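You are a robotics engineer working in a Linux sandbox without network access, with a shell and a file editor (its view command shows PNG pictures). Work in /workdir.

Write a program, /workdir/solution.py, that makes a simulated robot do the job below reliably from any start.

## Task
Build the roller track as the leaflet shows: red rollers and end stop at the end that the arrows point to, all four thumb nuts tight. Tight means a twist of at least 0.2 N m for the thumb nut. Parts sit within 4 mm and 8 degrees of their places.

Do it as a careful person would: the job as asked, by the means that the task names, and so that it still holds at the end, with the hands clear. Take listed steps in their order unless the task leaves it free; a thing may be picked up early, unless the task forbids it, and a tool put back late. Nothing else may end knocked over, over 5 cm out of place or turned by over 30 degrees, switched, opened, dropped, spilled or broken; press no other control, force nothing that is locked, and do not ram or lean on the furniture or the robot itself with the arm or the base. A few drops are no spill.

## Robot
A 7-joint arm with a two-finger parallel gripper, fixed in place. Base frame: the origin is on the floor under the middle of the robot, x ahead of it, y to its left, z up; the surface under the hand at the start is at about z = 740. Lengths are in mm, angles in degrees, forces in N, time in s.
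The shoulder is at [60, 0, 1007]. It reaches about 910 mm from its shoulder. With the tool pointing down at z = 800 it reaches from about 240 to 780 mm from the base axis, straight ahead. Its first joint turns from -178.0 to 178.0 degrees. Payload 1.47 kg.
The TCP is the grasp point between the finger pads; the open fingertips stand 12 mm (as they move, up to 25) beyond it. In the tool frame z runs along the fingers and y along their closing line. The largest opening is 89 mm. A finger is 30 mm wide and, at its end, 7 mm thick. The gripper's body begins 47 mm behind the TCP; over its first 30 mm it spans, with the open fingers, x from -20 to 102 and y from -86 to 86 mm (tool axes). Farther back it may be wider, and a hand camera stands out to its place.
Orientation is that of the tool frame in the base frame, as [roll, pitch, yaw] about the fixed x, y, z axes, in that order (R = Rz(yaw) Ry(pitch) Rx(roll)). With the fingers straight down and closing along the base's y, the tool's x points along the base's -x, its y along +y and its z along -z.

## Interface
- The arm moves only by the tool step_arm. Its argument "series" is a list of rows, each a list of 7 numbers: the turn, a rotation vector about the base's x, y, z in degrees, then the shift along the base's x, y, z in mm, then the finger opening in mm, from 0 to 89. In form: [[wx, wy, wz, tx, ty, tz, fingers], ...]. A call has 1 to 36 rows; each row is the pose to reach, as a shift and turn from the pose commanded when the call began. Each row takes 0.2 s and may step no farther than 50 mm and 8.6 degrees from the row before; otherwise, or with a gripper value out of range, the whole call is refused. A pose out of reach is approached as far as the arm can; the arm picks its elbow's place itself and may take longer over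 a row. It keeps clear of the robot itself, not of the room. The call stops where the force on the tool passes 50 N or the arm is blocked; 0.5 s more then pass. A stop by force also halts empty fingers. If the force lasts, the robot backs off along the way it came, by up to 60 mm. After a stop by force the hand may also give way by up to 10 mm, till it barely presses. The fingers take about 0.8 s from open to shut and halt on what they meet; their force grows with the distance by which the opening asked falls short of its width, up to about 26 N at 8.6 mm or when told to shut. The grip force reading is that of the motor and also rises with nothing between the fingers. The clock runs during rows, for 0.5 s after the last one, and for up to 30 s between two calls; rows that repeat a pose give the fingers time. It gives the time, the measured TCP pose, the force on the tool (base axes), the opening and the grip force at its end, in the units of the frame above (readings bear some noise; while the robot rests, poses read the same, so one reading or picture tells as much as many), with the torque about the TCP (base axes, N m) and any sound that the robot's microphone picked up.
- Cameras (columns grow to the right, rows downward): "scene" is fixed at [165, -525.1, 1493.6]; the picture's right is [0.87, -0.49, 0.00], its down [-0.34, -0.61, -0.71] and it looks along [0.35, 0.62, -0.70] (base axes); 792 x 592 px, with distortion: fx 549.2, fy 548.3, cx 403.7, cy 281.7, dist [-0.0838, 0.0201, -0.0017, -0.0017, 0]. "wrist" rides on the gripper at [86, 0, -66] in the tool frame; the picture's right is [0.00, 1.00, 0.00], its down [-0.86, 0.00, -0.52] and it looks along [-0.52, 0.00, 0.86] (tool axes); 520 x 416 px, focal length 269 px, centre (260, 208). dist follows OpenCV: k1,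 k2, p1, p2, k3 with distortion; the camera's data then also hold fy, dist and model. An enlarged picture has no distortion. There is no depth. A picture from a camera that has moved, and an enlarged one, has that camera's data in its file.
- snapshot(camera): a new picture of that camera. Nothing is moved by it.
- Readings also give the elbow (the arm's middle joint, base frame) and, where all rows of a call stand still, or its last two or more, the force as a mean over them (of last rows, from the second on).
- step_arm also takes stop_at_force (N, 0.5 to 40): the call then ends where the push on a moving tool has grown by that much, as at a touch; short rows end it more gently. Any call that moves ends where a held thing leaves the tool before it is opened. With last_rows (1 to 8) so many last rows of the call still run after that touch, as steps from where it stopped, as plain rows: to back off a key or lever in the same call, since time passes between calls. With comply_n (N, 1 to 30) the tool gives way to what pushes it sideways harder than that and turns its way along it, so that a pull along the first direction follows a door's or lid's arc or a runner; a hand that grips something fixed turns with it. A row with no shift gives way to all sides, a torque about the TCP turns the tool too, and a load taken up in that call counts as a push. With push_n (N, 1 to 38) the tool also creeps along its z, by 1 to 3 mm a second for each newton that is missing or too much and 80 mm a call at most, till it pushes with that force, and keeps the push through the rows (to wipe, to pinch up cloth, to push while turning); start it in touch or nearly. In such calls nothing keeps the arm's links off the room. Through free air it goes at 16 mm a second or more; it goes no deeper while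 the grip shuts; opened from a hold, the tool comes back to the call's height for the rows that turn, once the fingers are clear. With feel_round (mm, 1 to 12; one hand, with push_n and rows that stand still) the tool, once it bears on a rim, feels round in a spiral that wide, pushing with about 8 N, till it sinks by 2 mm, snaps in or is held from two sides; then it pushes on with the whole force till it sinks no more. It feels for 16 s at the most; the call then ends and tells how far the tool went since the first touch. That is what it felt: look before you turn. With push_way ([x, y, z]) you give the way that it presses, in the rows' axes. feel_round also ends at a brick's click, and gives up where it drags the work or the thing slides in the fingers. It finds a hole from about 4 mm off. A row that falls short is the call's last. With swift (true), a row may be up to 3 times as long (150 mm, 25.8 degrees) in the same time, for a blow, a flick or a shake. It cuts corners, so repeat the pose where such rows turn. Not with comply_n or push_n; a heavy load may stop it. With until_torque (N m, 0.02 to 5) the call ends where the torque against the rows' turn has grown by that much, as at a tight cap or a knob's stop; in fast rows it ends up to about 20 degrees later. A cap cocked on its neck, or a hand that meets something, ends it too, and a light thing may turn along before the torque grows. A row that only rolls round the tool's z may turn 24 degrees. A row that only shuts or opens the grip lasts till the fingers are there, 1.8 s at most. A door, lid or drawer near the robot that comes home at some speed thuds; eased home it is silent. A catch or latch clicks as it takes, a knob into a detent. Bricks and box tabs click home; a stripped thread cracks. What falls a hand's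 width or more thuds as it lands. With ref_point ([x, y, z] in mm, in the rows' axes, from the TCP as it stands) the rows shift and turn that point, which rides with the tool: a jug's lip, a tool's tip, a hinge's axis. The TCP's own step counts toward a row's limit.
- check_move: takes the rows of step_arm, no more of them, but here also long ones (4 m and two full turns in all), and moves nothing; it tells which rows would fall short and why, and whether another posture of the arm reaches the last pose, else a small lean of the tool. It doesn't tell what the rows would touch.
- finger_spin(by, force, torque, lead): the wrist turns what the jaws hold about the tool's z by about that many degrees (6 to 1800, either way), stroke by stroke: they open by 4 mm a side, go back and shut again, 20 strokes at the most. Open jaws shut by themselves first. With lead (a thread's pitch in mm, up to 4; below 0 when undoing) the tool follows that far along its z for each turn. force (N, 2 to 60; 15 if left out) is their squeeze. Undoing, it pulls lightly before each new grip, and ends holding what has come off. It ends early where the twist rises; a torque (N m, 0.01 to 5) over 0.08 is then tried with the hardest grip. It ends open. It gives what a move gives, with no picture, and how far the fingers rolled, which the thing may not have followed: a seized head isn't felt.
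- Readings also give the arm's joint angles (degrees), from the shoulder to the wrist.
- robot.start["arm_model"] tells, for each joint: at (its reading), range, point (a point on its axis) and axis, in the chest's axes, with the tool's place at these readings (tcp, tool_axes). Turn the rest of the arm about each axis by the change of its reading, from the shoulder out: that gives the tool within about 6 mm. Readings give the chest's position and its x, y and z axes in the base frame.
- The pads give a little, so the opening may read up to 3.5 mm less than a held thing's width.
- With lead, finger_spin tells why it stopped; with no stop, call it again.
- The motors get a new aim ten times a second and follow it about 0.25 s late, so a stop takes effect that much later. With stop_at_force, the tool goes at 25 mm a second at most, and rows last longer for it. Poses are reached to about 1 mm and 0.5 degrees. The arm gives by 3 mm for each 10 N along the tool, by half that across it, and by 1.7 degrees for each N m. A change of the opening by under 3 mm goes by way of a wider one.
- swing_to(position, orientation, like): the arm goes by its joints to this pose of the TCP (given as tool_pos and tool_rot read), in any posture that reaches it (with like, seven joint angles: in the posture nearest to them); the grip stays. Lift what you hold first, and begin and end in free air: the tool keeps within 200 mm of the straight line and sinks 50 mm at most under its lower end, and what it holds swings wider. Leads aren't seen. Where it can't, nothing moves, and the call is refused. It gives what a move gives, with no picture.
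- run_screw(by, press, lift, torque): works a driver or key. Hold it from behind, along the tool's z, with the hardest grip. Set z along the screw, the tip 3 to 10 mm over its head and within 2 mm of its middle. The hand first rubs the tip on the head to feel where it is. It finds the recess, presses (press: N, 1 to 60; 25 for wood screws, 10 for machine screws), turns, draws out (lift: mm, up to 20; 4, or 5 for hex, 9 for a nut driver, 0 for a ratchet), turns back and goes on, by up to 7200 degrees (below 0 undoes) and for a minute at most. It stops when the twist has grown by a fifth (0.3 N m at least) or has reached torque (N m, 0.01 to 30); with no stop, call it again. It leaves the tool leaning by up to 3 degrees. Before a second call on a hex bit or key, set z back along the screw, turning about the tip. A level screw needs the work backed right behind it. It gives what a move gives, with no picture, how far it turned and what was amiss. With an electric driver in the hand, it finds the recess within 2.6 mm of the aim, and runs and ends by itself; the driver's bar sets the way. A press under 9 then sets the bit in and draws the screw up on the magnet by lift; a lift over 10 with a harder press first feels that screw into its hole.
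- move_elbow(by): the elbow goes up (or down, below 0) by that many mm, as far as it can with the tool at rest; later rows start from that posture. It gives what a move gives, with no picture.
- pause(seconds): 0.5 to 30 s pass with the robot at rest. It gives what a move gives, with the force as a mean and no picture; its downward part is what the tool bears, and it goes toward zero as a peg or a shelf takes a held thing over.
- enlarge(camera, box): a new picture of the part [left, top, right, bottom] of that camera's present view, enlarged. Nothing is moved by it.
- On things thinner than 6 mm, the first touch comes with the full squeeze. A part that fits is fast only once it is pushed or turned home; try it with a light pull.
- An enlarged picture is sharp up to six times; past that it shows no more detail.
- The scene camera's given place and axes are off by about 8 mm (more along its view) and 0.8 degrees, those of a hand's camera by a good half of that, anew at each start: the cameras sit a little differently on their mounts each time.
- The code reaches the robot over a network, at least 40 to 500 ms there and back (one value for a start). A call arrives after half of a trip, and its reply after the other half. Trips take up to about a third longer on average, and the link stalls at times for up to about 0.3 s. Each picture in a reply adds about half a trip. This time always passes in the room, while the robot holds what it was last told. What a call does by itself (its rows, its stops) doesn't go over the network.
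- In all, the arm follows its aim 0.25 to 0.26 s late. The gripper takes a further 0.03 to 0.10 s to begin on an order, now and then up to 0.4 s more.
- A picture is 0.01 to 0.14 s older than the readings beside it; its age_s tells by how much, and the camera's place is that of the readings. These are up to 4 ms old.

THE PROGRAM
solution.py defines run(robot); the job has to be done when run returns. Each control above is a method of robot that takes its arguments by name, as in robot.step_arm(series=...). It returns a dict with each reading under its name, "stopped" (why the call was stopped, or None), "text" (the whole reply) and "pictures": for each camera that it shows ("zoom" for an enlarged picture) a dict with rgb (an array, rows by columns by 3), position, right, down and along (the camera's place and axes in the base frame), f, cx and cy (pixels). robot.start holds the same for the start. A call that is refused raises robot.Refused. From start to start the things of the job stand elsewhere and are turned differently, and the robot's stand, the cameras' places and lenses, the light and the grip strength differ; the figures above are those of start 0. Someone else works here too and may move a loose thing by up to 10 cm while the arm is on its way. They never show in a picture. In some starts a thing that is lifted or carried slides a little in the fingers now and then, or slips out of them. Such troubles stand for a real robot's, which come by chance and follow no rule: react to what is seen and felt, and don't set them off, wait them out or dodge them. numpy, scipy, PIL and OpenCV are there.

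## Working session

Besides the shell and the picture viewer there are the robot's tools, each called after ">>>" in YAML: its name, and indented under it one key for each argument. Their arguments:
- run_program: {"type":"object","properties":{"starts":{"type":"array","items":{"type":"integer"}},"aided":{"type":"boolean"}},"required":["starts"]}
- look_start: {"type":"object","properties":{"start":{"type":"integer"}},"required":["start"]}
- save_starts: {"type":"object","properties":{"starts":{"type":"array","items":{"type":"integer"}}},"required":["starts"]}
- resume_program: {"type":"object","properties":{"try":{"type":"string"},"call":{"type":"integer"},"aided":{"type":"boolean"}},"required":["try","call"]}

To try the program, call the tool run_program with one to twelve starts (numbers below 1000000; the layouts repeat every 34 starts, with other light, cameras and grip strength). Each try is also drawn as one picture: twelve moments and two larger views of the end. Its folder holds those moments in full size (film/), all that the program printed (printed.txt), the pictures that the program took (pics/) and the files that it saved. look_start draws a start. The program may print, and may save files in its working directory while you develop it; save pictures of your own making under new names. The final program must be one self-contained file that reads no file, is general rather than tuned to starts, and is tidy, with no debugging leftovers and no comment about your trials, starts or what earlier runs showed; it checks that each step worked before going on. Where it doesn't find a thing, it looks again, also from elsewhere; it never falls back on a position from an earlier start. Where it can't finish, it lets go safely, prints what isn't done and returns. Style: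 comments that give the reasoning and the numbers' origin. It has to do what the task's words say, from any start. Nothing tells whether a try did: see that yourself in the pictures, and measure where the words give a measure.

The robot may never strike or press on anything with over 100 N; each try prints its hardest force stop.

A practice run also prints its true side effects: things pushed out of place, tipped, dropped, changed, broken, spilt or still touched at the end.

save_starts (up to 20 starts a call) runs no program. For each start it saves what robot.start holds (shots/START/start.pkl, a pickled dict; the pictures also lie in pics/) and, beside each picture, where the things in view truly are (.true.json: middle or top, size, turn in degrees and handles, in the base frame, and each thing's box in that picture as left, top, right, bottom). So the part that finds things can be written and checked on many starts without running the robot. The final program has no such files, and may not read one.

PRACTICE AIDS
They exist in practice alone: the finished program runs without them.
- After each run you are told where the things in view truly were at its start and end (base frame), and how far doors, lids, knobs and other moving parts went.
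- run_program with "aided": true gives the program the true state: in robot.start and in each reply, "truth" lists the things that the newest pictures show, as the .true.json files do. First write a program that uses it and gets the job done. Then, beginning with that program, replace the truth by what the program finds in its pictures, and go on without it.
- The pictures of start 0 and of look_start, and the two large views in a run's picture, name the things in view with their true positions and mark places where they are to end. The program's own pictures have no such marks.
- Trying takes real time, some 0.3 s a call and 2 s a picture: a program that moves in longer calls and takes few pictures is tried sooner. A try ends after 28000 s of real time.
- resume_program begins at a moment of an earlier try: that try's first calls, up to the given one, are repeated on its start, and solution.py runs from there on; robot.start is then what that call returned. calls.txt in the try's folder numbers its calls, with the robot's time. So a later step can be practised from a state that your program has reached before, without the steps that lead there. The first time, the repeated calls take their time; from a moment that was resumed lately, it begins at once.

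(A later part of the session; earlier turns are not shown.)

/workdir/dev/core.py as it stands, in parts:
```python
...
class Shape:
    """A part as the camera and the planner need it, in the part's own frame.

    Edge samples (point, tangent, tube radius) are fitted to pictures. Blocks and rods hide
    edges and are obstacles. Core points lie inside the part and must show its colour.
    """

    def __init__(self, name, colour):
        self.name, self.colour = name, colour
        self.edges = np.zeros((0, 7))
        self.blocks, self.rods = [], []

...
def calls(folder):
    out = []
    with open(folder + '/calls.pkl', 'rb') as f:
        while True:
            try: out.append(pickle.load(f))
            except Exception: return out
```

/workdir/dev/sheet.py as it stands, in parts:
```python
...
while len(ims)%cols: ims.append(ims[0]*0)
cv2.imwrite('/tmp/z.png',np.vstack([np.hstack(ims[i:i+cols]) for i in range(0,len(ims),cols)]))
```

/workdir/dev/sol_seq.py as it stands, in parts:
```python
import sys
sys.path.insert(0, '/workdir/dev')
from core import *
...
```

>>> run_program:
  starts: [1,2,4,5,6,7,8,9,10,11,13,14]
  aided: true

```text
start 1: the program ran to its end; ended at 584 s after 387 calls; force stops 0; side effects: none; picture: runs/012_start1/film.png
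truly, at the start (base frame, mm): track base middle [708.0, -7.0, 772.0], turned -97.0 degrees; notched rail middle [669.0, 208.0, 755.0], turned -4.0 degrees; guide bar middle [615.0, 316.0, 753.0], turned 1.0 degrees; notched rail middle [637.0, 263.0, 755.0], turned -2.0 degrees; guide bar middle [638.0, 372.0, 753.0], turned 3.0 degrees; plain roller middle [499.0, -313.0, 759.0], turned 6.0 degrees; plain roller middle [541.0, -309.0, 759.0], turned 6.0 degrees; plain roller middle [625.0, -301.0, 759.0], turned 6.0 degrees; plain roller middle [667.0, -297.0, 759.0], turned 6.0 degrees; plain roller middle [750.0, -289.0, 759.0], turned 6.0 degrees; plain roller middle [792.0, -284.0, 759.0], turned 6.0 degrees; brake roller middle [583.0, -305.0, 759.0], turned 6.0 degrees; brake roller middle [708.0, -293.0, 759.0], turned 6.0 degrees; end stop middle [514.0, -140.0, 750.0], turned -165.0 degrees; sensor bridge middle [578.0, -99.0, 765.0], turned 0.0 degrees; tray sensor middle [491.0, 28.0, 755.0], turned -138.0 degrees
truly, at the end (base frame, mm): track base middle [707.0, -7.0, 772.0], turned -97.0 degrees; notched rail middle [661.0, -2.0, 765.0], turned -97.0 degrees; guide bar middle [754.0, -13.0, 793.0], turned -97.0 degrees; notched rail middle [754.0, -14.0, 765.0], turned -97.0 degrees; guide bar middle [660.0, -2.0, 793.0], turned -97.0 degrees; plain roller middle [722.0, 111.0, 771.0], turned -97.0 degrees; plain roller middle [717.0, 77.0, 771.0], turned 83.0 degrees; plain roller middle [714.0, 43.0, 771.0], turned 83.0 degrees; plain roller middle [710.0, 9.0, 771.0], turned 83.0 degrees; plain roller middle [705.0, -25.0, 771.0], turned 83.0 degrees; plain roller middle [701.0, -58.0, 771.0], turned 83.0 degrees; brake roller middle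 [693.0, -126.0, 771.0], turned 83.0 degrees; brake roller middle [696.0, -92.0, 771.0], turned 83.0 degrees; end stop middle [689.0, -156.0, 806.0], turned -97.0 degrees; sensor bridge middle [725.0, 139.0, 821.0], turned 83.0 degrees; tray sensor middle [726.0, 139.0, 850.0], turned -130.0 degrees

start 2: the program ran to its end; ended at 807 s after 407 calls; force stops 0; side effects: none; picture: runs/012_start2/film.png
truly, at the start (base frame, mm): track base middle [676.0, 18.0, 772.0], turned -89.0 degrees; notched rail middle [582.0, 235.0, 755.0], turned -2.0 degrees; guide bar middle [600.0, 368.0, 753.0], turned 0.0 degrees; notched rail middle [662.0, 306.0, 755.0], turned 8.0 degrees; guide bar middle [647.0, 427.0, 753.0], turned 4.0 degrees; plain roller middle [459.0, -227.0, 759.0], turned -11.0 degrees; plain roller middle [500.0, -235.0, 759.0], turned -11.0 degrees; plain roller middle [582.0, -252.0, 759.0], turned -11.0 degrees; plain roller middle [623.0, -260.0, 759.0], turned -11.0 degrees; plain roller middle [706.0, -276.0, 759.0], turned -11.0 degrees; plain roller middle [747.0, -285.0, 759.0], turned -11.0 degrees; brake roller middle [541.0, -243.0, 759.0], turned -11.0 degrees; brake roller middle [664.0, -268.0, 759.0], turned -11.0 degrees; end stop middle [435.0, -39.0, 750.0], turned -10.0 degrees; sensor bridge middle [533.0, -77.0, 765.0], turned 28.0 degrees; tray sensor middle [493.0, 8.0, 755.0], turned -89.0 degrees
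truly, at the end (base frame, mm): track base middle [672.0, 17.0, 772.0], turned -88.0 degrees; notched rail middle [720.0, 18.0, 765.0], turned -88.0 degrees; guide bar middle [720.0, 18.0, 794.0], turned -88.0 degrees; notched rail middle [626.0, 14.0, 765.0], turned -88.0 degrees; guide bar middle [626.0, 15.0, 794.0], turned 93.0 degrees; plain roller middle [668.0, 135.0, 771.0], turned 92.0 degrees; plain roller middle [670.0, 102.0, 771.0], turned 92.0 degrees; plain roller middle [671.0, 68.0, 771.0], turned 92.0 degrees; plain roller middle [673.0, 33.0, 771.0], turned 92.0 degrees; plain roller middle [675.0, -1.0, 771.0], turned 92.0 degrees; plain roller middle [675.0, -35.0, 771.0], turned 92.0 degrees; brake roller middle [678.0, -103.0, 771.0], turned 92.0 degrees; brake roller middle [677.0, -68.0, 771.0], turned 92.0 degrees; end stop middle [435.0, -39.0, 750.0], turned -10.0 degrees; sensor bridge middle [533.0, -77.0, 765.0], turned 28.0 degrees; tray sensor middle [493.0, 8.0, 755.0], turned -89.0 degrees

start 4: the program ran to its end; ended at 753 s after 417 calls; force stops 0; side effects: none; picture: runs/012_start4/film.png
truly, at the start (base frame, mm): track base middle [674.0, -41.0, 772.0], turned -87.0 degrees; notched rail middle [591.0, 177.0, 755.0], turned 0.0 degrees; guide bar middle [603.0, 260.0, 753.0], turned -3.0 degrees; notched rail middle [681.0, 214.0, 755.0], turned 0.0 degrees; guide bar middle [606.0, 332.0, 753.0], turned -2.0 degrees; plain roller middle [448.0, -396.0, 759.0], turned 15.0 degrees; plain roller middle [488.0, -385.0, 759.0], turned 15.0 degrees; plain roller middle [569.0, -363.0, 759.0], turned 15.0 degrees; plain roller middle [610.0, -352.0, 759.0], turned 15.0 degrees; plain roller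 middle [691.0, -330.0, 759.0], turned 15.0 degrees; plain roller middle [732.0, -319.0, 759.0], turned 15.0 degrees; brake roller middle [529.0, -374.0, 759.0], turned 15.0 degrees; brake roller middle [650.0, -341.0, 759.0], turned 15.0 degrees; end stop middle [427.0, -94.0, 750.0], turned -8.0 degrees; sensor bridge middle [515.0, -186.0, 765.0], turned 22.0 degrees; tray sensor middle [533.0, 135.0, 755.0], turned 23.0 degrees
truly, at the end (base frame, mm): track base middle [668.0, -39.0, 772.0], turned -85.0 degrees; notched rail middle [716.0, -33.0, 765.0], turned -85.0 degrees; guide bar middle [716.0, -35.0, 794.0], turned -85.0 degrees; notched rail middle [622.0, -42.0, 765.0], turned -85.0 degrees; guide bar middle [622.0, -44.0, 794.0], turned -85.0 degrees; plain roller middle [658.0, 81.0, 771.0], turned 95.0 degrees; plain roller middle [661.0, 47.0, 771.0], turned 95.0 degrees; plain roller middle [665.0, 14.0, 771.0], turned 95.0 degrees; plain roller middle [666.0, -21.0, 771.0], turned 95.0 degrees; plain roller middle [670.0, -55.0, 771.0], turned 95.0 degrees; plain roller middle [674.0, -89.0, 771.0], turned 95.0 degrees; brake roller middle [679.0, -157.0, 771.0], turned 95.0 degrees; brake roller middle [677.0, -123.0, 771.0], turned 95.0 degrees; end stop middle [427.0, -94.0, 750.0], turned -8.0 degrees; sensor bridge middle [515.0, -186.0, 765.0], turned 22.0 degrees; tray sensor middle [533.0, 135.0, 755.0], turned 23.0 degrees

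start 5: the program ran to its end; ended at 840 s after 550 calls; force stops 0; side effects: none; picture: runs/012_start5/film.png
truly, at the start (base frame, mm): track base middle [611.0, -66.0, 772.0], turned -88.0 degrees; notched rail middle [550.0, 170.0, 755.0], turned 0.0 degrees; guide bar middle [550.0, 268.0, 753.0], turned 0.0 degrees; notched rail middle [608.0, 220.0, 755.0], turned -5.0 degrees; guide bar middle [561.0, 341.0, 753.0], turned -169.0 degrees; plain roller middle [433.0, -408.0, 759.0], turned 9.0 degrees; plain roller middle [474.0, -402.0, 759.0], turned 9.0 degrees; plain roller middle [557.0, -389.0, 759.0], turned 9.0 degrees; plain roller middle [599.0, -383.0, 759.0], turned 9.0 degrees; plain roller middle [682.0, -370.0, 759.0], turned 9.0 degrees; plain roller middle [723.0, -363.0, 759.0], turned 9.0 degrees; brake roller middle [516.0, -395.0, 759.0], turned 9.0 degrees; brake roller middle [640.0, -376.0, 759.0], turned 9.0 degrees; end stop middle [392.0, -210.0, 750.0], turned 36.0 degrees; sensor bridge middle [493.0, -95.0, 765.0], turned -2.0 degrees; tray sensor middle [424.0, -75.0, 755.0], turned -114.0 degrees
truly, at the end (base frame, mm): track base middle [607.0, -68.0, 772.0], turned -90.0 degrees; notched rail middle [654.0, -67.0, 765.0], turned -90.0 degrees; guide bar middle [654.0, -68.0, 793.0], turned -90.0 degrees; notched rail middle [560.0, -67.0, 765.0], turned -90.0 degrees; guide bar middle [560.0, -68.0, 793.0], turned 90.0 degrees; plain roller middle [607.0, 52.0, 771.0], turned -90.0 degrees; plain roller middle [607.0, 18.0, 771.0], turned 90.0 degrees; plain roller middle [606.0, -16.0, 771.0], turned 90.0 degrees; plain roller middle [606.0, -50.0, 771.0], turned 90.0 degrees; plain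 roller middle [607.0, -83.0, 771.0], turned 90.0 degrees; plain roller middle [607.0, -118.0, 771.0], turned 90.0 degrees; brake roller middle [607.0, -186.0, 771.0], turned 90.0 degrees; brake roller middle [607.0, -152.0, 771.0], turned -90.0 degrees; end stop middle [609.0, -217.0, 806.0], turned 90.0 degrees; sensor bridge middle [607.0, 80.0, 821.0], turned 91.0 degrees; tray sensor middle [608.0, 80.0, 850.0], turned -84.0 degrees

start 6: the program ran to its end; ended at 598 s after 385 calls; force stops 0; side effects: none; picture: runs/012_start6/film.png
truly, at the start (base frame, mm): track base middle [602.0, -65.0, 772.0], turned -95.0 degrees; notched rail middle [536.0, 158.0, 755.0], turned -3.0 degrees; guide bar middle [506.0, 362.0, 753.0], turned 1.0 degrees; notched rail middle [576.0, 223.0, 755.0], turned -3.0 degrees; guide bar middle [629.0, 292.0, 753.0], turned -176.0 degrees; plain roller middle [443.0, -367.0, 759.0], turned 7.0 degrees; plain roller middle [485.0, -362.0, 759.0], turned 7.0 degrees; plain roller middle [569.0, -352.0, 759.0], turned 7.0 degrees; plain roller middle [610.0, -347.0, 759.0], turned 7.0 degrees; plain roller middle [694.0, -337.0, 759.0], turned 7.0 degrees; plain roller middle [735.0, -333.0, 759.0], turned 7.0 degrees; brake roller middle [527.0, -357.0, 759.0], turned 7.0 degrees; brake roller middle [652.0, -342.0, 759.0], turned 7.0 degrees; end stop middle [446.0, -198.0, 750.0], turned -42.0 degrees; sensor bridge middle [470.0, -64.0, 765.0], turned 3.0 degrees; tray sensor middle [378.0, -24.0, 755.0], turned 47.0 degrees
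truly, at the end (base frame, mm): track base middle [601.0, -65.0, 772.0], turned -95.0 degrees; notched rail middle [649.0, -69.0, 765.0], turned -95.0 degrees; guide bar middle [648.0, -69.0, 793.0], turned -95.0 degrees; notched rail middle [555.0, -61.0, 765.0], turned -95.0 degrees; guide bar middle [554.0, -61.0, 793.0], turned 85.0 degrees; plain roller middle [612.0, 55.0, 771.0], turned -95.0 degrees; plain roller middle [608.0, 21.0, 771.0], turned 85.0 degrees; plain roller middle [605.0, -13.0, 771.0], turned 85.0 degrees; plain roller middle [603.0, -47.0, 771.0], turned 85.0 degrees; plain roller middle [599.0, -81.0, 771.0], turned 85.0 degrees; plain roller middle [597.0, -116.0, 771.0], turned 85.0 degrees; brake roller middle [591.0, -183.0, 771.0], turned 85.0 degrees; brake roller middle [594.0, -150.0, 771.0], turned 85.0 degrees; end stop middle [589.0, -213.0, 806.0], turned -95.0 degrees; sensor bridge middle [613.0, 83.0, 821.0], turned 85.0 degrees; tray sensor middle [614.0, 82.0, 850.0], turned 57.0 degrees

start 7: the program ran to its end; ended at 576 s after 373 calls; force stops 0; side effects: none; picture: runs/012_start7/film.png
truly, at the start (base frame, mm): track base middle [573.0, -24.0, 772.0], turned -92.0 degrees; notched rail middle [513.0, 216.0, 755.0], turned 0.0 degrees; guide bar middle [597.0, 318.0, 753.0], turned -2.0 degrees; notched rail middle [534.0, 260.0, 755.0], turned 0.0 degrees; guide bar middle [625.0, 369.0, 753.0], turned -4.0 degrees; plain roller middle [428.0, -333.0, 759.0], turned 8.0 degrees; plain roller middle [469.0, -327.0, 759.0], turned 8.0 degrees; plain roller middle [553.0, -315.0, 759.0], turned 8.0 degrees; plain roller middle [594.0, -309.0, 759.0], turned 8.0 degrees; plain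 roller middle [677.0, -297.0, 759.0], turned 8.0 degrees; plain roller middle [719.0, -291.0, 759.0], turned 8.0 degrees; brake roller middle [511.0, -321.0, 759.0], turned 8.0 degrees; brake roller middle [636.0, -303.0, 759.0], turned 8.0 degrees; end stop middle [443.0, -12.0, 750.0], turned 10.0 degrees; sensor bridge middle [452.0, -147.0, 765.0], turned 7.0 degrees; tray sensor middle [380.0, -119.0, 755.0], turned 70.0 degrees
truly, at the end (base frame, mm): track base middle [572.0, -23.0, 772.0], turned -91.0 degrees; notched rail middle [619.0, -24.0, 765.0], turned -91.0 degrees; guide bar middle [619.0, -25.0, 794.0], turned -91.0 degrees; notched rail middle [525.0, -23.0, 765.0], turned -91.0 degrees; guide bar middle [524.0, -23.0, 794.0], turned -91.0 degrees; plain roller middle [575.0, 96.0, 771.0], turned -91.0 degrees; plain roller middle [573.0, 62.0, 771.0], turned 89.0 degrees; plain roller middle [574.0, 28.0, 771.0], turned 89.0 degrees; plain roller middle [572.0, -6.0, 771.0], turned 89.0 degrees; plain roller middle [573.0, -40.0, 771.0], turned 89.0 degrees; plain roller middle [571.0, -75.0, 771.0], turned 89.0 degrees; brake roller middle [570.0, -143.0, 771.0], turned 89.0 degrees; brake roller middle [571.0, -109.0, 771.0], turned 89.0 degrees; end stop middle [443.0, -12.0, 750.0], turned 10.0 degrees; sensor bridge middle [452.0, -147.0, 765.0], turned 7.0 degrees; tray sensor middle [380.0, -119.0, 755.0], turned 70.0 degrees

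start 8: the program ran to its end; ended at 718 s after 406 calls; force stops 0; side effects: none; picture: runs/012_start8/film.png
truly, at the start (base frame, mm): track base middle [610.0, 106.0, 772.0], turned -83.0 degrees; notched rail middle [550.0, 320.0, 755.0], turned 0.0 degrees; guide bar middle [553.0, 420.0, 753.0], turned -1.0 degrees; notched rail middle [587.0, 366.0, 755.0], turned -5.0 degrees; guide bar middle [632.0, 472.0, 753.0], turned 4.0 degrees; plain roller middle [441.0, -196.0, 759.0], turned -14.0 degrees; plain roller middle [482.0, -206.0, 759.0], turned -14.0 degrees; plain roller middle [563.0, -226.0, 759.0], turned -14.0 degrees; plain roller middle [604.0, -236.0, 759.0], turned -14.0 degrees; plain roller middle [686.0, -257.0, 759.0], turned -14.0 degrees; plain roller middle [726.0, -267.0, 759.0], turned -14.0 degrees; brake roller middle [523.0, -216.0, 759.0], turned -14.0 degrees; brake roller middle [645.0, -247.0, 759.0], turned -14.0 degrees; end stop middle [360.0, 88.0, 750.0], turned 167.0 degrees; sensor bridge middle [460.0, -38.0, 765.0], turned -10.0 degrees; tray sensor middle [381.0, -79.0, 755.0], turned -90.0 degrees
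truly, at the end (base frame, mm): track base middle [610.0, 107.0, 772.0], turned -83.0 degrees; notched rail middle [658.0, 113.0, 765.0], turned -83.0 degrees; guide bar middle [658.0, 111.0, 793.0], turned -83.0 degrees; notched rail middle [564.0, 102.0, 765.0], turned -83.0 degrees; guide bar middle [564.0, 101.0, 793.0], turned -83.0 degrees; plain roller middle [596.0, 226.0, 771.0], turned -83.0 degrees; plain roller middle [600.0, 192.0, 771.0], turned 97.0 degrees; plain roller middle [604.0, 158.0, 771.0], turned 97.0 degrees; plain roller middle [608.0, 124.0, 771.0], turned 97.0 degrees; plain roller middle [613.0, 91.0, 771.0], turned 97.0 degrees; plain roller middle [618.0, 57.0, 771.0], turned -83.0 degrees; brake roller middle [624.0, -11.0, 771.0], turned 97.0 degrees; brake roller middle [621.0, 23.0, 771.0], turned 97.0 degrees; end stop middle [630.0, -41.0, 806.0], turned 96.0 degrees; sensor bridge middle [593.0, 254.0, 821.0], turned 96.0 degrees; tray sensor middle [594.0, 254.0, 850.0], turned -53.0 degrees

start 9: the program ran to its end; ended at 782 s after 462 calls; force stops 0; side effects: none; picture: runs/012_start9/film.png
truly, at the start (base frame, mm): track base middle [522.0, -113.0, 772.0], turned -91.0 degrees; notched rail middle [500.0, 120.0, 755.0], turned 0.0 degrees; guide bar middle [472.0, 229.0, 753.0], turned 0.0 degrees; notched rail middle [520.0, 172.0, 755.0], turned -5.0 degrees; guide bar middle [492.0, 288.0, 753.0], turned 171.0 degrees; plain roller middle [386.0, -453.0, 759.0], turned 11.0 degrees; plain roller middle [427.0, -445.0, 759.0], turned 11.0 degrees; plain roller middle [510.0, -428.0, 759.0], turned 11.0 degrees; plain roller middle [551.0, -420.0, 759.0], turned 11.0 degrees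; plain roller middle [633.0, -404.0, 759.0], turned 11.0 degrees; plain roller middle [675.0, -396.0, 759.0], turned 11.0 degrees; brake roller middle [469.0, -436.0, 759.0], turned 11.0 degrees; brake roller middle [592.0, -412.0, 759.0], turned 11.0 degrees; end stop middle [330.0, -205.0, 750.0], turned -6.0 degrees; sensor bridge middle [390.0, -245.0, 765.0], turned 6.0 degrees; tray sensor middle [650.0, -184.0, 755.0], turned -176.0 degrees
truly, at the end (base frame, mm): track base middle [522.0, -113.0, 772.0], turned -91.0 degrees; notched rail middle [570.0, -114.0, 765.0], turned -91.0 degrees; guide bar middle [569.0, -114.0, 794.0], turned -91.0 degrees; notched rail middle [475.0, -112.0, 765.0], turned -91.0 degrees; guide bar middle [537.0, 250.0, 749.0], turned 173.0 degrees; plain roller middle [525.0, 7.0, 771.0], turned 89.0 degrees; plain roller middle [524.0, -28.0, 771.0], turned 89.0 degrees; plain roller middle [523.0, -61.0, 771.0], turned 89.0 degrees; plain roller middle [521.0, -96.0, 771.0], turned 89.0 degrees; plain roller middle [522.0, -130.0, 771.0], turned 89.0 degrees; plain roller middle [521.0, -164.0, 771.0], turned 89.0 degrees; brake roller middle [520.0, -232.0, 771.0], turned 89.0 degrees; brake roller middle [521.0, -198.0, 771.0], turned -91.0 degrees; end stop middle [330.0, -205.0, 750.0], turned -6.0 degrees; sensor bridge middle [390.0, -245.0, 765.0], turned 6.0 degrees; tray sensor middle [650.0, -184.0, 755.0], turned -176.0 degrees

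start 10: the program ran to its end; ended at 296 s after 175 calls; force stops 0; side effects: none; picture: runs/012_start10/film.png
truly, at the start (base frame, mm): track base middle [650.0, -50.0, 772.0], turned -90.0 degrees; notched rail middle [600.0, 170.0, 755.0], turned 0.0 degrees; guide bar middle [657.0, 260.0, 753.0], turned -3.0 degrees; notched rail middle [597.0, 215.0, 755.0], turned -1.0 degrees; guide bar middle [581.0, 321.0, 753.0], turned -7.0 degrees; plain roller middle [454.0, -308.0, 759.0], turned 1.0 degrees; plain roller middle [496.0, -307.0, 759.0], turned 1.0 degrees; plain roller middle [580.0, -306.0, 759.0], turned 1.0 degrees; plain roller middle [622.0, -305.0, 759.0], turned 1.0 degrees; plain roller middle [706.0, -304.0, 759.0], turned 1.0 degrees; plain roller middle [748.0, -303.0, 759.0], turned 1.0 degrees; brake roller middle [538.0, -307.0, 759.0], turned 1.0 degrees; brake roller middle [664.0, -305.0, 759.0], turned 1.0 degrees; end stop middle [419.0, -152.0, 750.0], turned -1.0 degrees; sensor bridge middle [516.0, -149.0, 765.0], turned -32.0 degrees; tray sensor middle [763.0, -16.0, 755.0], turned 58.0 degrees
truly, at the end (base frame, mm): track base middle [650.0, -50.0, 772.0], turned -90.0 degrees; notched rail middle [698.0, -50.0, 765.0], turned -90.0 degrees; guide bar middle [657.0, 260.0, 753.0], turned -3.0 degrees; notched rail middle [597.0, 217.0, 755.0], turned -1.0 degrees; guide bar middle [581.0, 321.0, 753.0], turned -7.0 degrees; plain roller middle [454.0, -308.0, 759.0], turned 1.0 degrees; plain roller middle [496.0, -307.0, 759.0], turned 1.0 degrees; plain roller middle [580.0, -306.0, 759.0], turned 1.0 degrees; plain roller middle [622.0, -305.0, 759.0], turned 1.0 degrees; plain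 roller middle [706.0, -304.0, 759.0], turned 1.0 degrees; plain roller middle [748.0, -303.0, 759.0], turned 1.0 degrees; brake roller middle [538.0, -307.0, 759.0], turned 1.0 degrees; brake roller middle [664.0, -305.0, 759.0], turned 1.0 degrees; end stop middle [419.0, -152.0, 750.0], turned -1.0 degrees; sensor bridge middle [516.0, -149.0, 765.0], turned -32.0 degrees; tray sensor middle [763.0, -16.0, 755.0], turned 58.0 degrees

start 11: the program ran to its end; ended at 583 s after 385 calls; force stops 0; side effects: none; picture: runs/012_start11/film.png
truly, at the start (base frame, mm): track base middle [714.0, -42.0, 772.0], turned -94.0 degrees; notched rail middle [646.0, 170.0, 755.0], turned 3.0 degrees; guide bar middle [684.0, 272.0, 753.0], turned -174.0 degrees; notched rail middle [663.0, 214.0, 755.0], turned 0.0 degrees; guide bar middle [633.0, 362.0, 753.0], turned 2.0 degrees; plain roller middle [514.0, -375.0, 759.0], turned 0.0 degrees; plain roller middle [556.0, -375.0, 759.0], turned 0.0 degrees; plain roller middle [640.0, -374.0, 759.0], turned 0.0 degrees; plain roller middle [682.0, -374.0, 759.0], turned 0.0 degrees; plain roller middle [766.0, -373.0, 759.0], turned 0.0 degrees; plain roller middle [808.0, -373.0, 759.0], turned 0.0 degrees; brake roller middle [598.0, -374.0, 759.0], turned 0.0 degrees; brake roller middle [724.0, -374.0, 759.0], turned 0.0 degrees; end stop middle [486.0, -184.0, 750.0], turned 2.0 degrees; sensor bridge middle [550.0, -161.0, 765.0], turned 167.0 degrees; tray sensor middle [560.0, 21.0, 755.0], turned 91.0 degrees
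truly, at the end (base frame, mm): track base middle [713.0, -42.0, 772.0], turned -94.0 degrees; notched rail middle [760.0, -47.0, 765.0], turned -95.0 degrees; guide bar middle [666.0, -40.0, 793.0], turned -94.0 degrees; notched rail middle [666.0, -39.0, 765.0], turned -95.0 degrees; guide bar middle [760.0, -47.0, 793.0], turned -94.0 degrees; plain roller middle [722.0, 75.0, 771.0], turned 85.0 degrees; plain roller middle [720.0, 42.0, 771.0], turned 85.0 degrees; plain roller middle [717.0, 8.0, 771.0], turned 85.0 degrees; plain roller middle [714.0, -26.0, 771.0], turned 85.0 degrees; plain roller middle [711.0, -59.0, 771.0], turned 85.0 degrees; plain roller middle [710.0, -94.0, 771.0], turned 85.0 degrees; brake roller middle [703.0, -162.0, 771.0], turned 85.0 degrees; brake roller middle [706.0, -128.0, 771.0], turned 85.0 degrees; end stop middle [702.0, -192.0, 806.0], turned 86.0 degrees; sensor bridge middle [725.0, 104.0, 821.0], turned -95.0 degrees; tray sensor middle [726.0, 103.0, 850.0], turned 101.0 degrees

start 13: the program ran to its end; ended at 437 s after 294 calls; force stops 1, the hardest at 50 N; side effects: none; picture: runs/012_start13/film.png
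truly, at the start (base frame, mm): track base middle [678.0, 50.0, 772.0], turned -87.0 degrees; notched rail middle [604.0, 275.0, 755.0], turned -2.0 degrees; guide bar middle [570.0, 368.0, 753.0], turned 180.0 degrees; notched rail middle [600.0, 319.0, 755.0], turned 0.0 degrees; guide bar middle [585.0, 440.0, 753.0], turned -3.0 degrees; plain roller middle [468.0, -313.0, 759.0], turned 15.0 degrees; plain roller middle [509.0, -303.0, 759.0], turned 15.0 degrees; plain roller middle [590.0, -281.0, 759.0], turned 15.0 degrees; plain roller middle [631.0, -270.0, 759.0], turned 15.0 degrees; plain roller middle [712.0, -249.0, 759.0], turned 15.0 degrees; plain roller middle [753.0, -238.0, 759.0], turned 15.0 degrees; brake roller middle [550.0, -292.0, 759.0], turned 15.0 degrees; brake roller middle [671.0, -260.0, 759.0], turned 15.0 degrees; end stop middle [444.0, -69.0, 750.0], turned -19.0 degrees; sensor bridge middle [536.0, -45.0, 765.0], turned 174.0 degrees; tray sensor middle [423.0, 21.0, 755.0], turned -66.0 degrees
truly, at the end (base frame, mm): track base middle [602.0, 15.0, 772.0], turned -67.0 degrees; notched rail middle [644.0, 33.0, 765.0], turned -67.0 degrees; guide bar middle [645.0, 33.0, 794.0], turned 112.0 degrees; notched rail middle [558.0, -3.0, 765.0], turned -68.0 degrees; guide bar middle [558.0, -3.0, 794.0], turned -68.0 degrees; plain roller middle [556.0, 125.0, 771.0], turned -68.0 degrees; plain roller middle [568.0, 94.0, 771.0], turned 112.0 degrees; plain roller middle [581.0, 62.0, 771.0], turned 112.0 degrees; plain roller middle [594.0, 31.0, 771.0], turned 112.0 degrees; plain roller middle [607.0, -1.0, 771.0], turned 112.0 degrees; plain roller middle [619.0, -32.0, 771.0], turned -68.0 degrees; brake roller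 middle [645.0, -96.0, 771.0], turned 113.0 degrees; brake roller middle [632.0, -64.0, 771.0], turned 112.0 degrees; end stop middle [444.0, -69.0, 750.0], turned -19.0 degrees; sensor bridge middle [520.0, -52.0, 765.0], turned -168.0 degrees; tray sensor middle [423.0, 21.0, 755.0], turned -66.0 degrees
failed stopped on the way

start 14: the program ran to its end; ended at 696 s after 387 calls; force stops 0; side effects: none; picture: runs/012_start14/film.png
truly, at the start (base frame, mm): track base middle [589.0, -87.0, 772.0], turned -89.0 degrees; notched rail middle [546.0, 121.0, 755.0], turned 3.0 degrees; guide bar middle [553.0, 207.0, 753.0], turned 2.0 degrees; notched rail middle [541.0, 166.0, 755.0], turned -1.0 degrees; guide bar middle [597.0, 289.0, 753.0], turned -178.0 degrees; plain roller middle [477.0, -432.0, 759.0], turned 2.0 degrees; plain roller middle [519.0, -431.0, 759.0], turned 2.0 degrees; plain roller middle [603.0, -428.0, 759.0], turned 2.0 degrees; plain roller middle [645.0, -427.0, 759.0], turned 2.0 degrees; plain roller middle [729.0, -425.0, 759.0], turned 2.0 degrees; plain roller middle [771.0, -424.0, 759.0], turned 2.0 degrees; brake roller middle [561.0, -429.0, 759.0], turned 2.0 degrees; brake roller middle [687.0, -426.0, 759.0], turned 2.0 degrees; end stop middle [431.0, -270.0, 750.0], turned 26.0 degrees; sensor bridge middle [429.0, -110.0, 765.0], turned -101.0 degrees; tray sensor middle [364.0, -241.0, 755.0], turned 168.0 degrees
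truly, at the end (base frame, mm): track base middle [589.0, -87.0, 772.0], turned -89.0 degrees; notched rail middle [637.0, -86.0, 765.0], turned -89.0 degrees; guide bar middle [636.0, -87.0, 793.0], turned -89.0 degrees; notched rail middle [543.0, -87.0, 765.0], turned -89.0 degrees; guide bar middle [542.0, -87.0, 793.0], turned 91.0 degrees; plain roller middle [588.0, 32.0, 771.0], turned 91.0 degrees; plain roller middle [589.0, -1.0, 771.0], turned 91.0 degrees; plain roller middle [588.0, -36.0, 771.0], turned 91.0 degrees; plain roller middle [589.0, -69.0, 771.0], turned 91.0 degrees; plain roller middle [590.0, -103.0, 771.0], turned 91.0 degrees; plain roller middle [589.0, -138.0, 771.0], turned 91.0 degrees; brake roller middle [592.0, -206.0, 771.0], turned 91.0 degrees; brake roller middle [591.0, -171.0, 771.0], turned -89.0 degrees; end stop middle [592.0, -235.0, 806.0], turned 90.0 degrees; sensor bridge middle [588.0, 61.0, 821.0], turned -90.0 degrees; tray sensor middle [589.0, 61.0, 850.0], turned -146.0 degrees
```

```bash
cd /workdir; for s in 1 2 4 5 6 7 8 9 10 11 13 14; do echo "--- $s"; awk '/^=====/{p=$0} /TROUBLE/{print p " -> " $0} /left|slip|sound|thud/{print "      " substr($0,1,60) " ... " substr($0, index($0," g "), 200)}' runs/012_start$s/dev.log | cut -c1-260; done
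```

```text
--- 1
--- 2
         #48 swing  t 104.50 [634.2, 23.9, 854.9] [-179.9, 0.0, 93 ...  g 0.00 22.80 stopped: the held thing left the tool; the commanded pose is now the measured one
===== 1 notched rail 38 -> TROUBLE stopped on the way
         #321 swing  t 612.90 [632.1, 87.0, 857.9] [179.5, 0.1, 15 ...  g 0.00 21.70 stopped: the held thing left the tool; the commanded pose is now the measured one
===== 14 thumb nut 299 -> TROUBLE stopped on the way
===== 14 thumb nut 332 -> TROUBLE met something over the seat
===== 14 thumb nut 357 -> TROUBLE met something over the seat
===== 14 thumb nut 382 -> TROUBLE met something over the seat
--- 4
===== 0 notched rail 21 -> TROUBLE no grasp on the notched rail
===== 12 thumb nut 246 -> TROUBLE the thumb nut does not go in
         #356 step_ [0.0, 0.0, -0.0, 0.0, 0.0, 11.6, 0.0] t 631.80 ...  g 0.00 22.60 stopped in row 1: the held thing left the tool; the commanded pose is now the measured one
===== 12 thumb nut 322 -> TROUBLE stopped on the way up
===== 12 thumb nut 367 -> TROUBLE met something over the seat
===== 12 thumb nut 392 -> TROUBLE met something over the seat
--- 5
===== 13 thumb nut 259 -> TROUBLE the thumb nut does not go in
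===== 17 tray sensor 420 -> TROUBLE the tray sensor does not go in
--- 6
--- 7
         #287 swing  t 414.60 [624.7, 39.6, 854.0] [179.9, -0.3, 1 ...  g 0.10 16.30 stopped: the held thing left the tool; the commanded pose is now the measured one
===== 12 thumb nut 263 -> TROUBLE stopped on the way
===== 12 thumb nut 298 -> TROUBLE met something over the seat
===== 12 thumb nut 323 -> TROUBLE met something over the seat
===== 12 thumb nut 348 -> TROUBLE met something over the seat
--- 8
===== 11 guide bar 220 -> TROUBLE the guide bar is not where it was
--- 9
===== 2 plain roller 56 -> TROUBLE the plain roller is not where it was
===== 3 plain roller 89 -> TROUBLE the plain roller is not where it was
===== 6 red roller 158 -> TROUBLE the red roller is not where it was
         #270 swing  t 491.30 [511.9, 245.7, 851.4] [179.1, -0.8,  ...  g 0.00 18.20 stopped: the held thing left the tool; the commanded pose is now the measured one
===== 11 guide bar 261 -> TROUBLE stopped on the way
===== 11 guide bar 282 -> TROUBLE the guide bar does not go in
===== 11 guide bar 342 -> TROUBLE the guide bar does not go in
===== 11 guide bar 400 -> TROUBLE the guide bar does not go in
--- 10
===== 0 notched rail 21 -> TROUBLE the notched rail is not where it was
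         #50 step_ [0.0, 0.0, 0.0, 0.0, 0.0, -63.0, 0.0] t 107.80  ...  g 0.00 20.30 stopped in row 8: the held thing left the tool; the commanded pose is now the measured one
===== 0 notched rail 36 -> TROUBLE the notched rail has slipped out
      TROUBLE the notched rail has slipped out ... TROUBLE the notched rail has slipped out
===== 0 notched rail 65 -> TROUBLE the notched rail does not go in
===== 0 notched rail 119 -> TROUBLE the notched rail does not go in
--- 11
--- 13
===== 9 plain roller 182 -> TROUBLE the plain roller can't be seated as it is held
===== 12 thumb nut 266 -> TROUBLE met something over the seat
--- 14
```

```bash
cd /workdir && cat > dev/ev.py <<'E'
import sys,re
run,a,b=sys.argv[1],int(sys.argv[2]),int(sys.argv[3])
n=0
for l in open('/workdir/runs/%s/dev.log'%run):
    m=re.match(r'   #(\d+)',l)
    if m: n=int(m.group(1))
    if a<=n<=b and ('cand' not in l or '-c' in sys.argv): print(l.rstrip().replace('; the commanded pose is now the measured one','').replace(', ',' ')[:230])
E
cat > dev/pics.py <<'E'
import sys; sys.path.insert(0,'/workdir/dev')
from core import *
# usage: pics.py out run:n run:n ...
ims=[]; cache={}
for a in sys.argv[1:]:
    run,n=a.split(':')
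    if run not in cache: cache={run:calls('/workdir/runs/'+run)}
    c=cache[run]; n=int(n)
    while not c[n][2].get('pictures'): n+=1
    p=list(c[n][2]['pictures'].values())[-1]
    im=cv2.resize(np.array(p['rgb']),(520,416)); cv2.putText(im,'%s:%d'%(run,n),(5,18),0,.55,(255,0,0),2); ims.append(im)
w=min(3,len(ims))
while len(ims)%w: ims.append(np.zeros_like(ims[0]))
cv2.imwrite('/tmp/z.png',np.vstack([np.hstack(ims[i:i+w]) for i in range(0,len(ims),w)])[...,::-1])
E
python3 dev/ev.py 012_start2 44 66; python3 dev/pics.py 012_start2:49 012_start2:322 012_start4:357 012_start7:288 012_start9:271 012_start10:51
```

```text
   #44 step_ [0.0 -0.0 0.0 -0.1 0.1 -26.8 30.0] t 97.00 [662.5 306.6 774.1] [-179.8 -0.1 -172.0] F [0.9 -0.3 -0.5] g 29.80 0.00
   #45 step_ [0.0 0.0 0.0 0.0 0.0 0.0 0.0] t 98.50 [662.6 306.4 774.6] [-179.8 0.0 -172.0] F [-0.2 0.3 -0.4] g 17.90 28.40
   #46 step_ [0.0 0.0 -0.0 0.0 0.0 16.0 0.0] t 100.00 [663.7 307.1 791.4] [-179.8 0.1 -172.0] F [0.1 -1.0 3.0] g 17.90 8.60
travel 80 0 [630.09  16.85 854.96] 90.94
   #47 step_ [0.0 0.0 -0.0 0.0 0.0 65.2 0.0] t 101.80 [662.8 305.3 854.3] [-179.8 0.0 -172.0] F [0.5 1.0 -1.5] g 17.90 27.90
   #48 swing  t 104.50 [634.2 23.9 854.9] [-179.9 0.0 93.7] F [0.2 0.3 0.5] g 0.00 22.80 stopped: the held thing left the tool
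TROUBLE stopped on the way
   #50 step_ [0.0 0.0 0.0 0.0 0.0 0.0 8.0] t 106.50 [633.1 24.8 855.0] [180.0 -0.1 93.9] F [0.3 -0.5 0.0] g 7.80 0.10
   #51 step_ [0.0 -0.0 0.0 0.0 0.0 29.9 8.0] t 107.90 [633.5 24.2 884.8] [180.0 -0.1 93.9] F [0.8 0.3 1.3] g 7.80 0.00
   #52 step_ [0.0 0.0 0.0 0.0 0.0 0.0 89.0] t 109.90 [633.5 24.0 884.5] [180.0 0.0 93.9] F [-0.1 0.6 0.1] g 88.70 0.00
travel 80 0 [ 480.46  330.   1128.58] -0.00
   #54 swing  t 114.70 [480.2 330.3 1128.5] [179.9 -31.3 0.1] F [-0.4 -0.4 1.0] g 88.70 0.10
travel 80 0 [ 480.46    0.   1128.58] -0.00
   #56 swing  t 117.60 [480.5 0.2 1128.1] [-179.8 -31.2 0.0] F [1.0 -0.1 0.3] g 88.70 0.00
travel 80 0 [ 480.46 -330.   1128.58] -0.00
   #58 swing  t 120.70 [479.9 -330.4 1128.4] [-180.0 -31.3 -0.1] F [-0.2 0.1 -0.2] g 88.70 0.10
survey base [ 0.68 -0.04 -0.26] -0.02 (0.58 0.99 0.82) [ 0.5 -1.  -0.5  0. ]
stock [('guide bar' [0.0 -1.0]) ('guide bar' [1.0 -1.0]) ('thumb nut' [nan nan]) ('thumb nut' [nan nan]) ('thumb nut' [nan nan]) ('thumb nut' [nan nan]) ('end stop' [1.0 -2.0]) ('sensor bridge' [0.0 -1.0]) ('tray sensor' [1.0 -2.0
===== 1 notched rail 59
grasp 0.37 30 [-0.   -0.   34.13] [ -0.  -0. 180.]
travel 80 0 [670.29 222.55 832.3 ] -15.80
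   #60 swing  t 144.80 [670.6 222.2 831.9] [179.8 -0.1 -16.0] F [0.4 1.0 -0.7] g 88.70 0.10
check notched rail 0.85 0.97 0.84 moved [ 0.56 -0.89 -0.21] [0.   0.   0.02] err [-0.  -0.4 -1.   0.2]
grasp 0.00 30 [-0.   -0.   34.13] [ -0.  -0. 180.]
   #62 step_ [-0.0 -0.0 0.0 -0.3 1.0 -32.2 30.0] t 148.00 [669.9 223.2 800.9] [179.9 -0.1 -16.0] F [0.8 -0.3 -0.8] g 29.70 0.10
check notched rail 0.85 0.96 0.83 moved [ 0.15 -0.31 -0.01] [ 0. -0. -0.] err [-0.1 -0.1 -1.   0.2]
   #64 step_ [0.0 0.0 -0.0 -0.1 0.3 -26.8 30.0] t 151.10 [670.0 223.6 774.0] [179.9 -0.1 -15.9] F [-0.3 0.0 -0.1] g 29.70 0.10
   #65 step_ [0.0 0.0 0.0 0.0 0.0 0.0 0.0] t 152.50 [670.1 223.6 774.3] [179.9 -0.1 -15.9] F [0.1 0.3 0.0] g 17.90 27.90
   #66 step_ [0.0 0.0 0.0 0.0 0.0 16.0 0.0] t 153.80 [670.2 224.1 789.2] [179.9 -0.1 -16.0] F [-0.9 0.7 -2.4] g 17.90 27.80
travel 80 0 [629.35  16.54 855.16] -89.07
```

View /tmp/z.png

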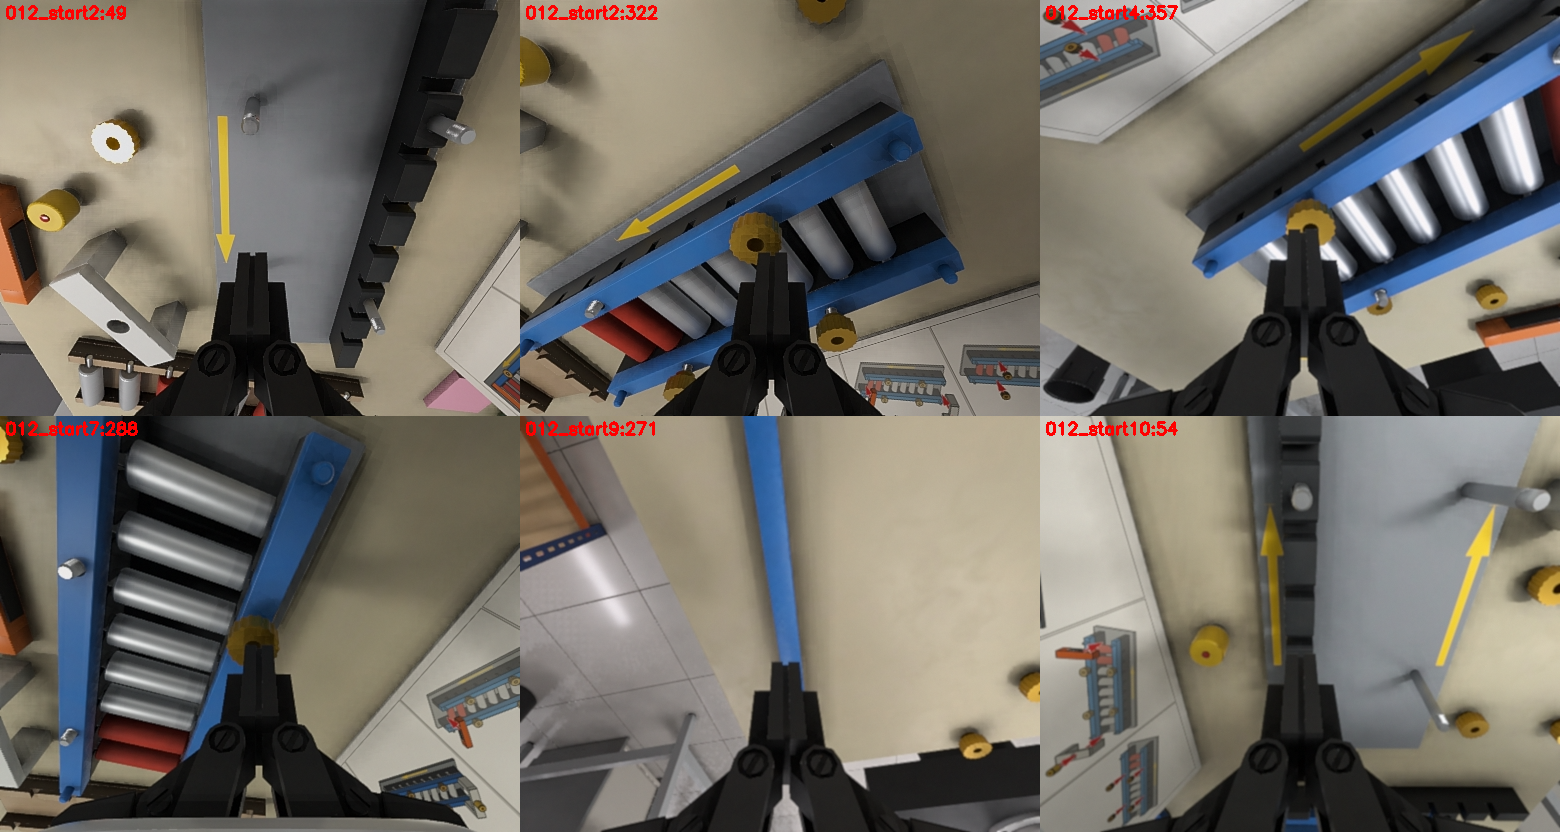

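```bash
cd /workdir && python3 dev/ev.py 012_start7 263 289; echo; python3 dev/ev.py 012_start2 304 322
```

```text
   #264 swing  t 376.40 [395.8 100.8 845.4] [-179.6 -0.2 -75.0] F [-0.3 0.0 0.6] g 23.10 0.00
check thumb nut 0.79 1.00 1.00 moved [-0.32  0.32 -0.02] [-0.  0.  0.] err [nan nan nan nan]
grasp 0.00 38 [ 0.    0.   29.02] [ -0.   0. -75.]
   #266 step_ [-0.0 0.0 0.0 -0.3 0.3 -58.3 38.0] t 380.10 [396.0 101.6 786.6] [179.9 0.0 -75.0] F [-0.2 0.7 1.2] g 38.30 0.10
check thumb nut 0.73 1.00 1.00 moved [ 0.11 -0.14 -0.08] [-0.  0.  0.] err [nan nan nan nan]
   #268 step_ [-0.0 0.0 0.0 0.1 -0.1 -18.0 38.0] t 381.90 [396.3 101.7 768.9] [179.9 0.0 -75.0] F [0.4 0.5 0.1] g 38.30 0.20
   #269 step_ [0.0 0.0 0.0 0.0 0.0 0.0 0.0] t 383.20 [396.4 101.8 769.0] [179.9 0.0 -75.0] F [-0.3 0.4 -0.5] g 25.50 22.10
   #270 step_ [-0.0 -0.0 -0.0 0.0 0.0 16.0 0.0] t 384.20 [396.8 101.0 784.4] [179.9 0.0 -75.0] F [0.3 -0.3 -0.4] g 25.50 21.80
travel 80 0 [622.71  41.26 849.19] 148.32
   #271 step_ [-0.0 -0.0 -0.0 0.0 0.0 64.4 0.0] t 385.80 [396.1 101.9 850.5] [180.0 0.0 -75.0] F [-0.9 -0.2 -0.5] g 25.50 21.90
   #272 swing  t 391.20 [623.3 41.0 849.4] [179.8 -0.1 148.3] F [0.0 0.6 -0.2] g 25.50 21.60
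measure (0.89 1.00 1.00) slid [-1.12  0.64  0.57] [-0.03 -0.59 -0.  ] base 0.69 [-0.27 -0.28 -0.56] 0.04 err [nan nan nan nan]
   #274 step_ [-0.3 -0.5 0.0 -1.2 1.6 -12.5 0.0] t 393.80 [622.5 42.9 837.6] [-179.9 0.3 148.3] F [1.0 -0.7 -0.3] g 25.50 21.80
measure (0.87 1.00 1.00) slid [-1.8   0.07 -1.69] [-0.    0.52  0.  ] base 0.70 [-0.24 -0.42 -0.62] -0.02 err [nan nan nan nan]
   #276 step_ [0.3 0.4 -0.1 -1.3 0.8 1.7 0.0] t 395.90 [621.1 43.6 838.8] [-179.9 0.3 148.2] F [0.2 0.5 -0.6] g 25.50 22.00
measure (0.87 1.00 1.00) slid [-0.67  0.   -0.56] [0.  0.5 0. ] base 0.70 [-0.31 -0.25 -0.47] 0.03 err [nan nan nan nan]
   #278 step_ [0.3 0.4 0.0 -0.2 0.3 0.7 0.0] t 398.10 [619.9 43.8 839.7] [179.8 -0.1 148.2] F [0.1 -0.6 0.5] g 25.50 21.70
   #279 step_ [0.0 0.0 0.0 0.0 0.0 -16.0 0.0] t 400.00 [620.9 43.5 831.0] [179.8 0.0 148.2] F [1.6 -0.5 -2.1] g 25.40 21.60 stopped in row 6: the force
lower 4.94 [1.6 -0.5 -2.1] [0.0 -0.04 0.01] [-1.    0.09 -4.95]
   #280 step_ [-0.0 0.0 0.0 0.0 0.0 -0.8 0.0] t 400.90 [621.1 43.5 831.0] [-180.0 -0.5 148.1] F [2.6 -1.3 -0.2] g 25.40 22.00
   #281 step_ [-0.0 0.0 -170.0 4.7 -2.3 -0.6 0.0] t 406.00 [623.5 42.3 830.5] [179.9 -0.1 -21.7] F [-3.7 1.3 1.6] g 25.40 22.00
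   #282 step_ [0.0 -0.0 -0.0 0.0 0.0 2.5 0.0] t 406.90 [623.5 42.3 830.5] [179.9 0.1 -21.7] F [-2.9 1.3 -1.3] g 25.40 22.00
   #283 step_ [0.0 0.0 0.0 0.0 0.0 0.0 0.0] t 408.30 [623.4 42.4 830.5] [179.9 -0.2 -21.9] F [-3.7 0.9 -1.3] g 25.40 21.00
   #284 step_ [0.0 -0.0 -0.0 0.0 0.0 -2.0 0.0] t 409.20 [623.4 42.4 830.5] [179.9 -0.2 -21.9] F [-4.4 1.9 0.5] g 25.40 22.00
thread 170 1.34
   #285 step_ [0.0 -0.0 -0.0 0.0 0.0 9.1 0.0] t 410.20 [623.4 42.4 830.7] [179.8 -0.2 -21.8] F [-0.8 1.1 -19.3] g 25.40 22.00
travel 80 0 [620.25  43.63 850.92] 148.32
   #286 step_ [0.0 -0.0 -0.0 0.0 0.0 11.8 0.0] t 411.50 [620.8 41.3 838.0] [179.9 0.0 -21.8] F [-1.5 1.3 -26.9] g 25.40 22.50
   #287 swing  t 414.60 [624.7 39.6 854.0] [179.9 -0.3 109.6] F [0.0 -0.3 -0.5] g 0.10 16.30 stopped: the held thing left the tool
TROUBLE stopped on the way
   #289 step_ [0.0 0.0 0.0 0.0 0.0 0.0 8.0] t 415.90 [623.7 40.1 852.9] [179.9 -0.3 109.6] F [-0.3 -0.5 0.2] g 8.10 0.00

   #304 step_ [-0.0 -0.0 -0.0 0.1 0.4 -17.9 38.0] t 577.70 [542.7 57.0 767.9] [179.9 0.0 -30.0] F [-0.2 -0.1 -0.2] g 37.90 0.00
   #305 step_ [0.0 0.0 0.0 0.0 0.0 0.0 0.0] t 579.30 [542.8 56.9 768.2] [179.9 0.0 -30.0] F [-0.4 0.6 0.0] g 26.00 27.50
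   #306 step_ [0.0 -0.0 -0.0 0.0 0.0 16.0 0.0] t 580.60 [542.2 56.0 784.4] [179.9 0.0 -30.1] F [-0.3 1.1 0.1] g 26.00 28.40
travel 80 0 [628.1   84.86 848.6 ] 151.05
   #307 step_ [0.0 -0.0 -0.0 0.0 0.0 64.0 0.0] t 582.60 [540.8 56.7 849.0] [179.9 0.0 -30.0] F [0.0 -0.1 -0.3] g 26.00 27.90
   #308 swing  t 587.20 [628.0 85.7 847.8] [180.0 0.0 151.1] F [0.7 0.3 0.5] g 26.00 27.80
measure (0.87 1.00 1.00) slid [-1.74  0.2  -0.81] [-0.01  0.43  0.  ] base 0.72 [ 0.33 -0.58 -0.31] -0.03 err [nan nan nan nan]
   #310 step_ [0.2 0.4 -0.0 -1.8 0.6 -10.7 0.0] t 590.50 [625.9 86.2 837.5] [179.9 -0.5 151.0] F [-0.8 0.5 -1.0] g 26.00 27.60
measure (0.84 1.00 1.00) slid [0.19 0.02 0.21] [-0.    0.19  0.  ] base 0.72 [ 0.4  -0.46 -0.29] -0.02 err [nan nan nan nan]
   #312 step_ [0.1 0.2 0.0 0.4 -0.2 -0.2 0.0] t 593.20 [626.9 85.4 837.3] [179.9 -0.5 151.0] F [0.2 -0.2 -0.3] g 26.00 27.60
   #313 step_ [0.0 0.0 0.0 0.0 0.0 -16.0 0.0] t 595.10 [627.1 85.2 831.2] [179.8 -0.5 151.0] F [0.4 -0.2 0.3] g 26.00 27.70 stopped in row 5: the force
lower 6.53 [0.4 -0.2 0.3] [0.03 0.0 0.01] [-0.31  0.15 -6.53]
   #314 step_ [0.0 -0.0 0.0 0.0 0.0 -0.8 0.0] t 596.40 [627.1 85.2 831.2] [179.9 -0.5 151.0] F [-0.2 0.0 -0.5] g 26.00 27.60
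   #315 step_ [-0.0 0.0 -170.0 2.7 -1.5 -0.6 0.0] t 601.80 [628.5 84.9 830.5] [-179.9 -0.4 -19.1] F [-1.7 2.7 0.6] g 26.00 28.10
   #316 step_ [0.0 -0.0 -0.0 0.0 0.0 2.5 0.0] t 603.00 [628.6 84.9 830.5] [-179.9 -0.2 -19.1] F [-4.0 2.7 -1.2] g 26.00 27.50
   #317 step_ [0.0 0.0 0.0 0.0 0.0 0.0 0.0] t 604.80 [628.6 84.9 830.5] [-179.9 -0.1 -19.2] F [-3.9 2.9 -1.3] g 26.00 27.50
   #318 step_ [0.0 -0.0 -0.0 0.0 0.0 -2.0 0.0] t 605.90 [628.5 84.9 830.5] [-179.9 -0.2 -19.2] F [-1.5 2.1 1.0] g 26.00 27.80
thread 170 1.38
   #319 step_ [0.0 -0.0 -0.0 0.0 0.0 7.5 0.0] t 607.10 [628.5 84.9 830.5] [-179.9 -0.3 -19.2] F [4.4 3.1 -11.7] g 26.00 27.90
travel 80 0 [627.13  85.66 849.22] 151.05
   #320 step_ [0.0 -0.0 -0.0 0.0 0.0 11.5 0.0] t 608.50 [624.8 81.7 835.6] [179.3 0.3 -19.1] F [0.9 -0.4 -26.2] g 26.00 28.10
   #321 swing  t 612.90 [632.1 87.0 857.9] [179.5 0.1 151.1] F [-0.8 -0.6 -0.4] g 0.00 21.70 stopped: the held thing left the tool
TROUBLE stopped on the way
```

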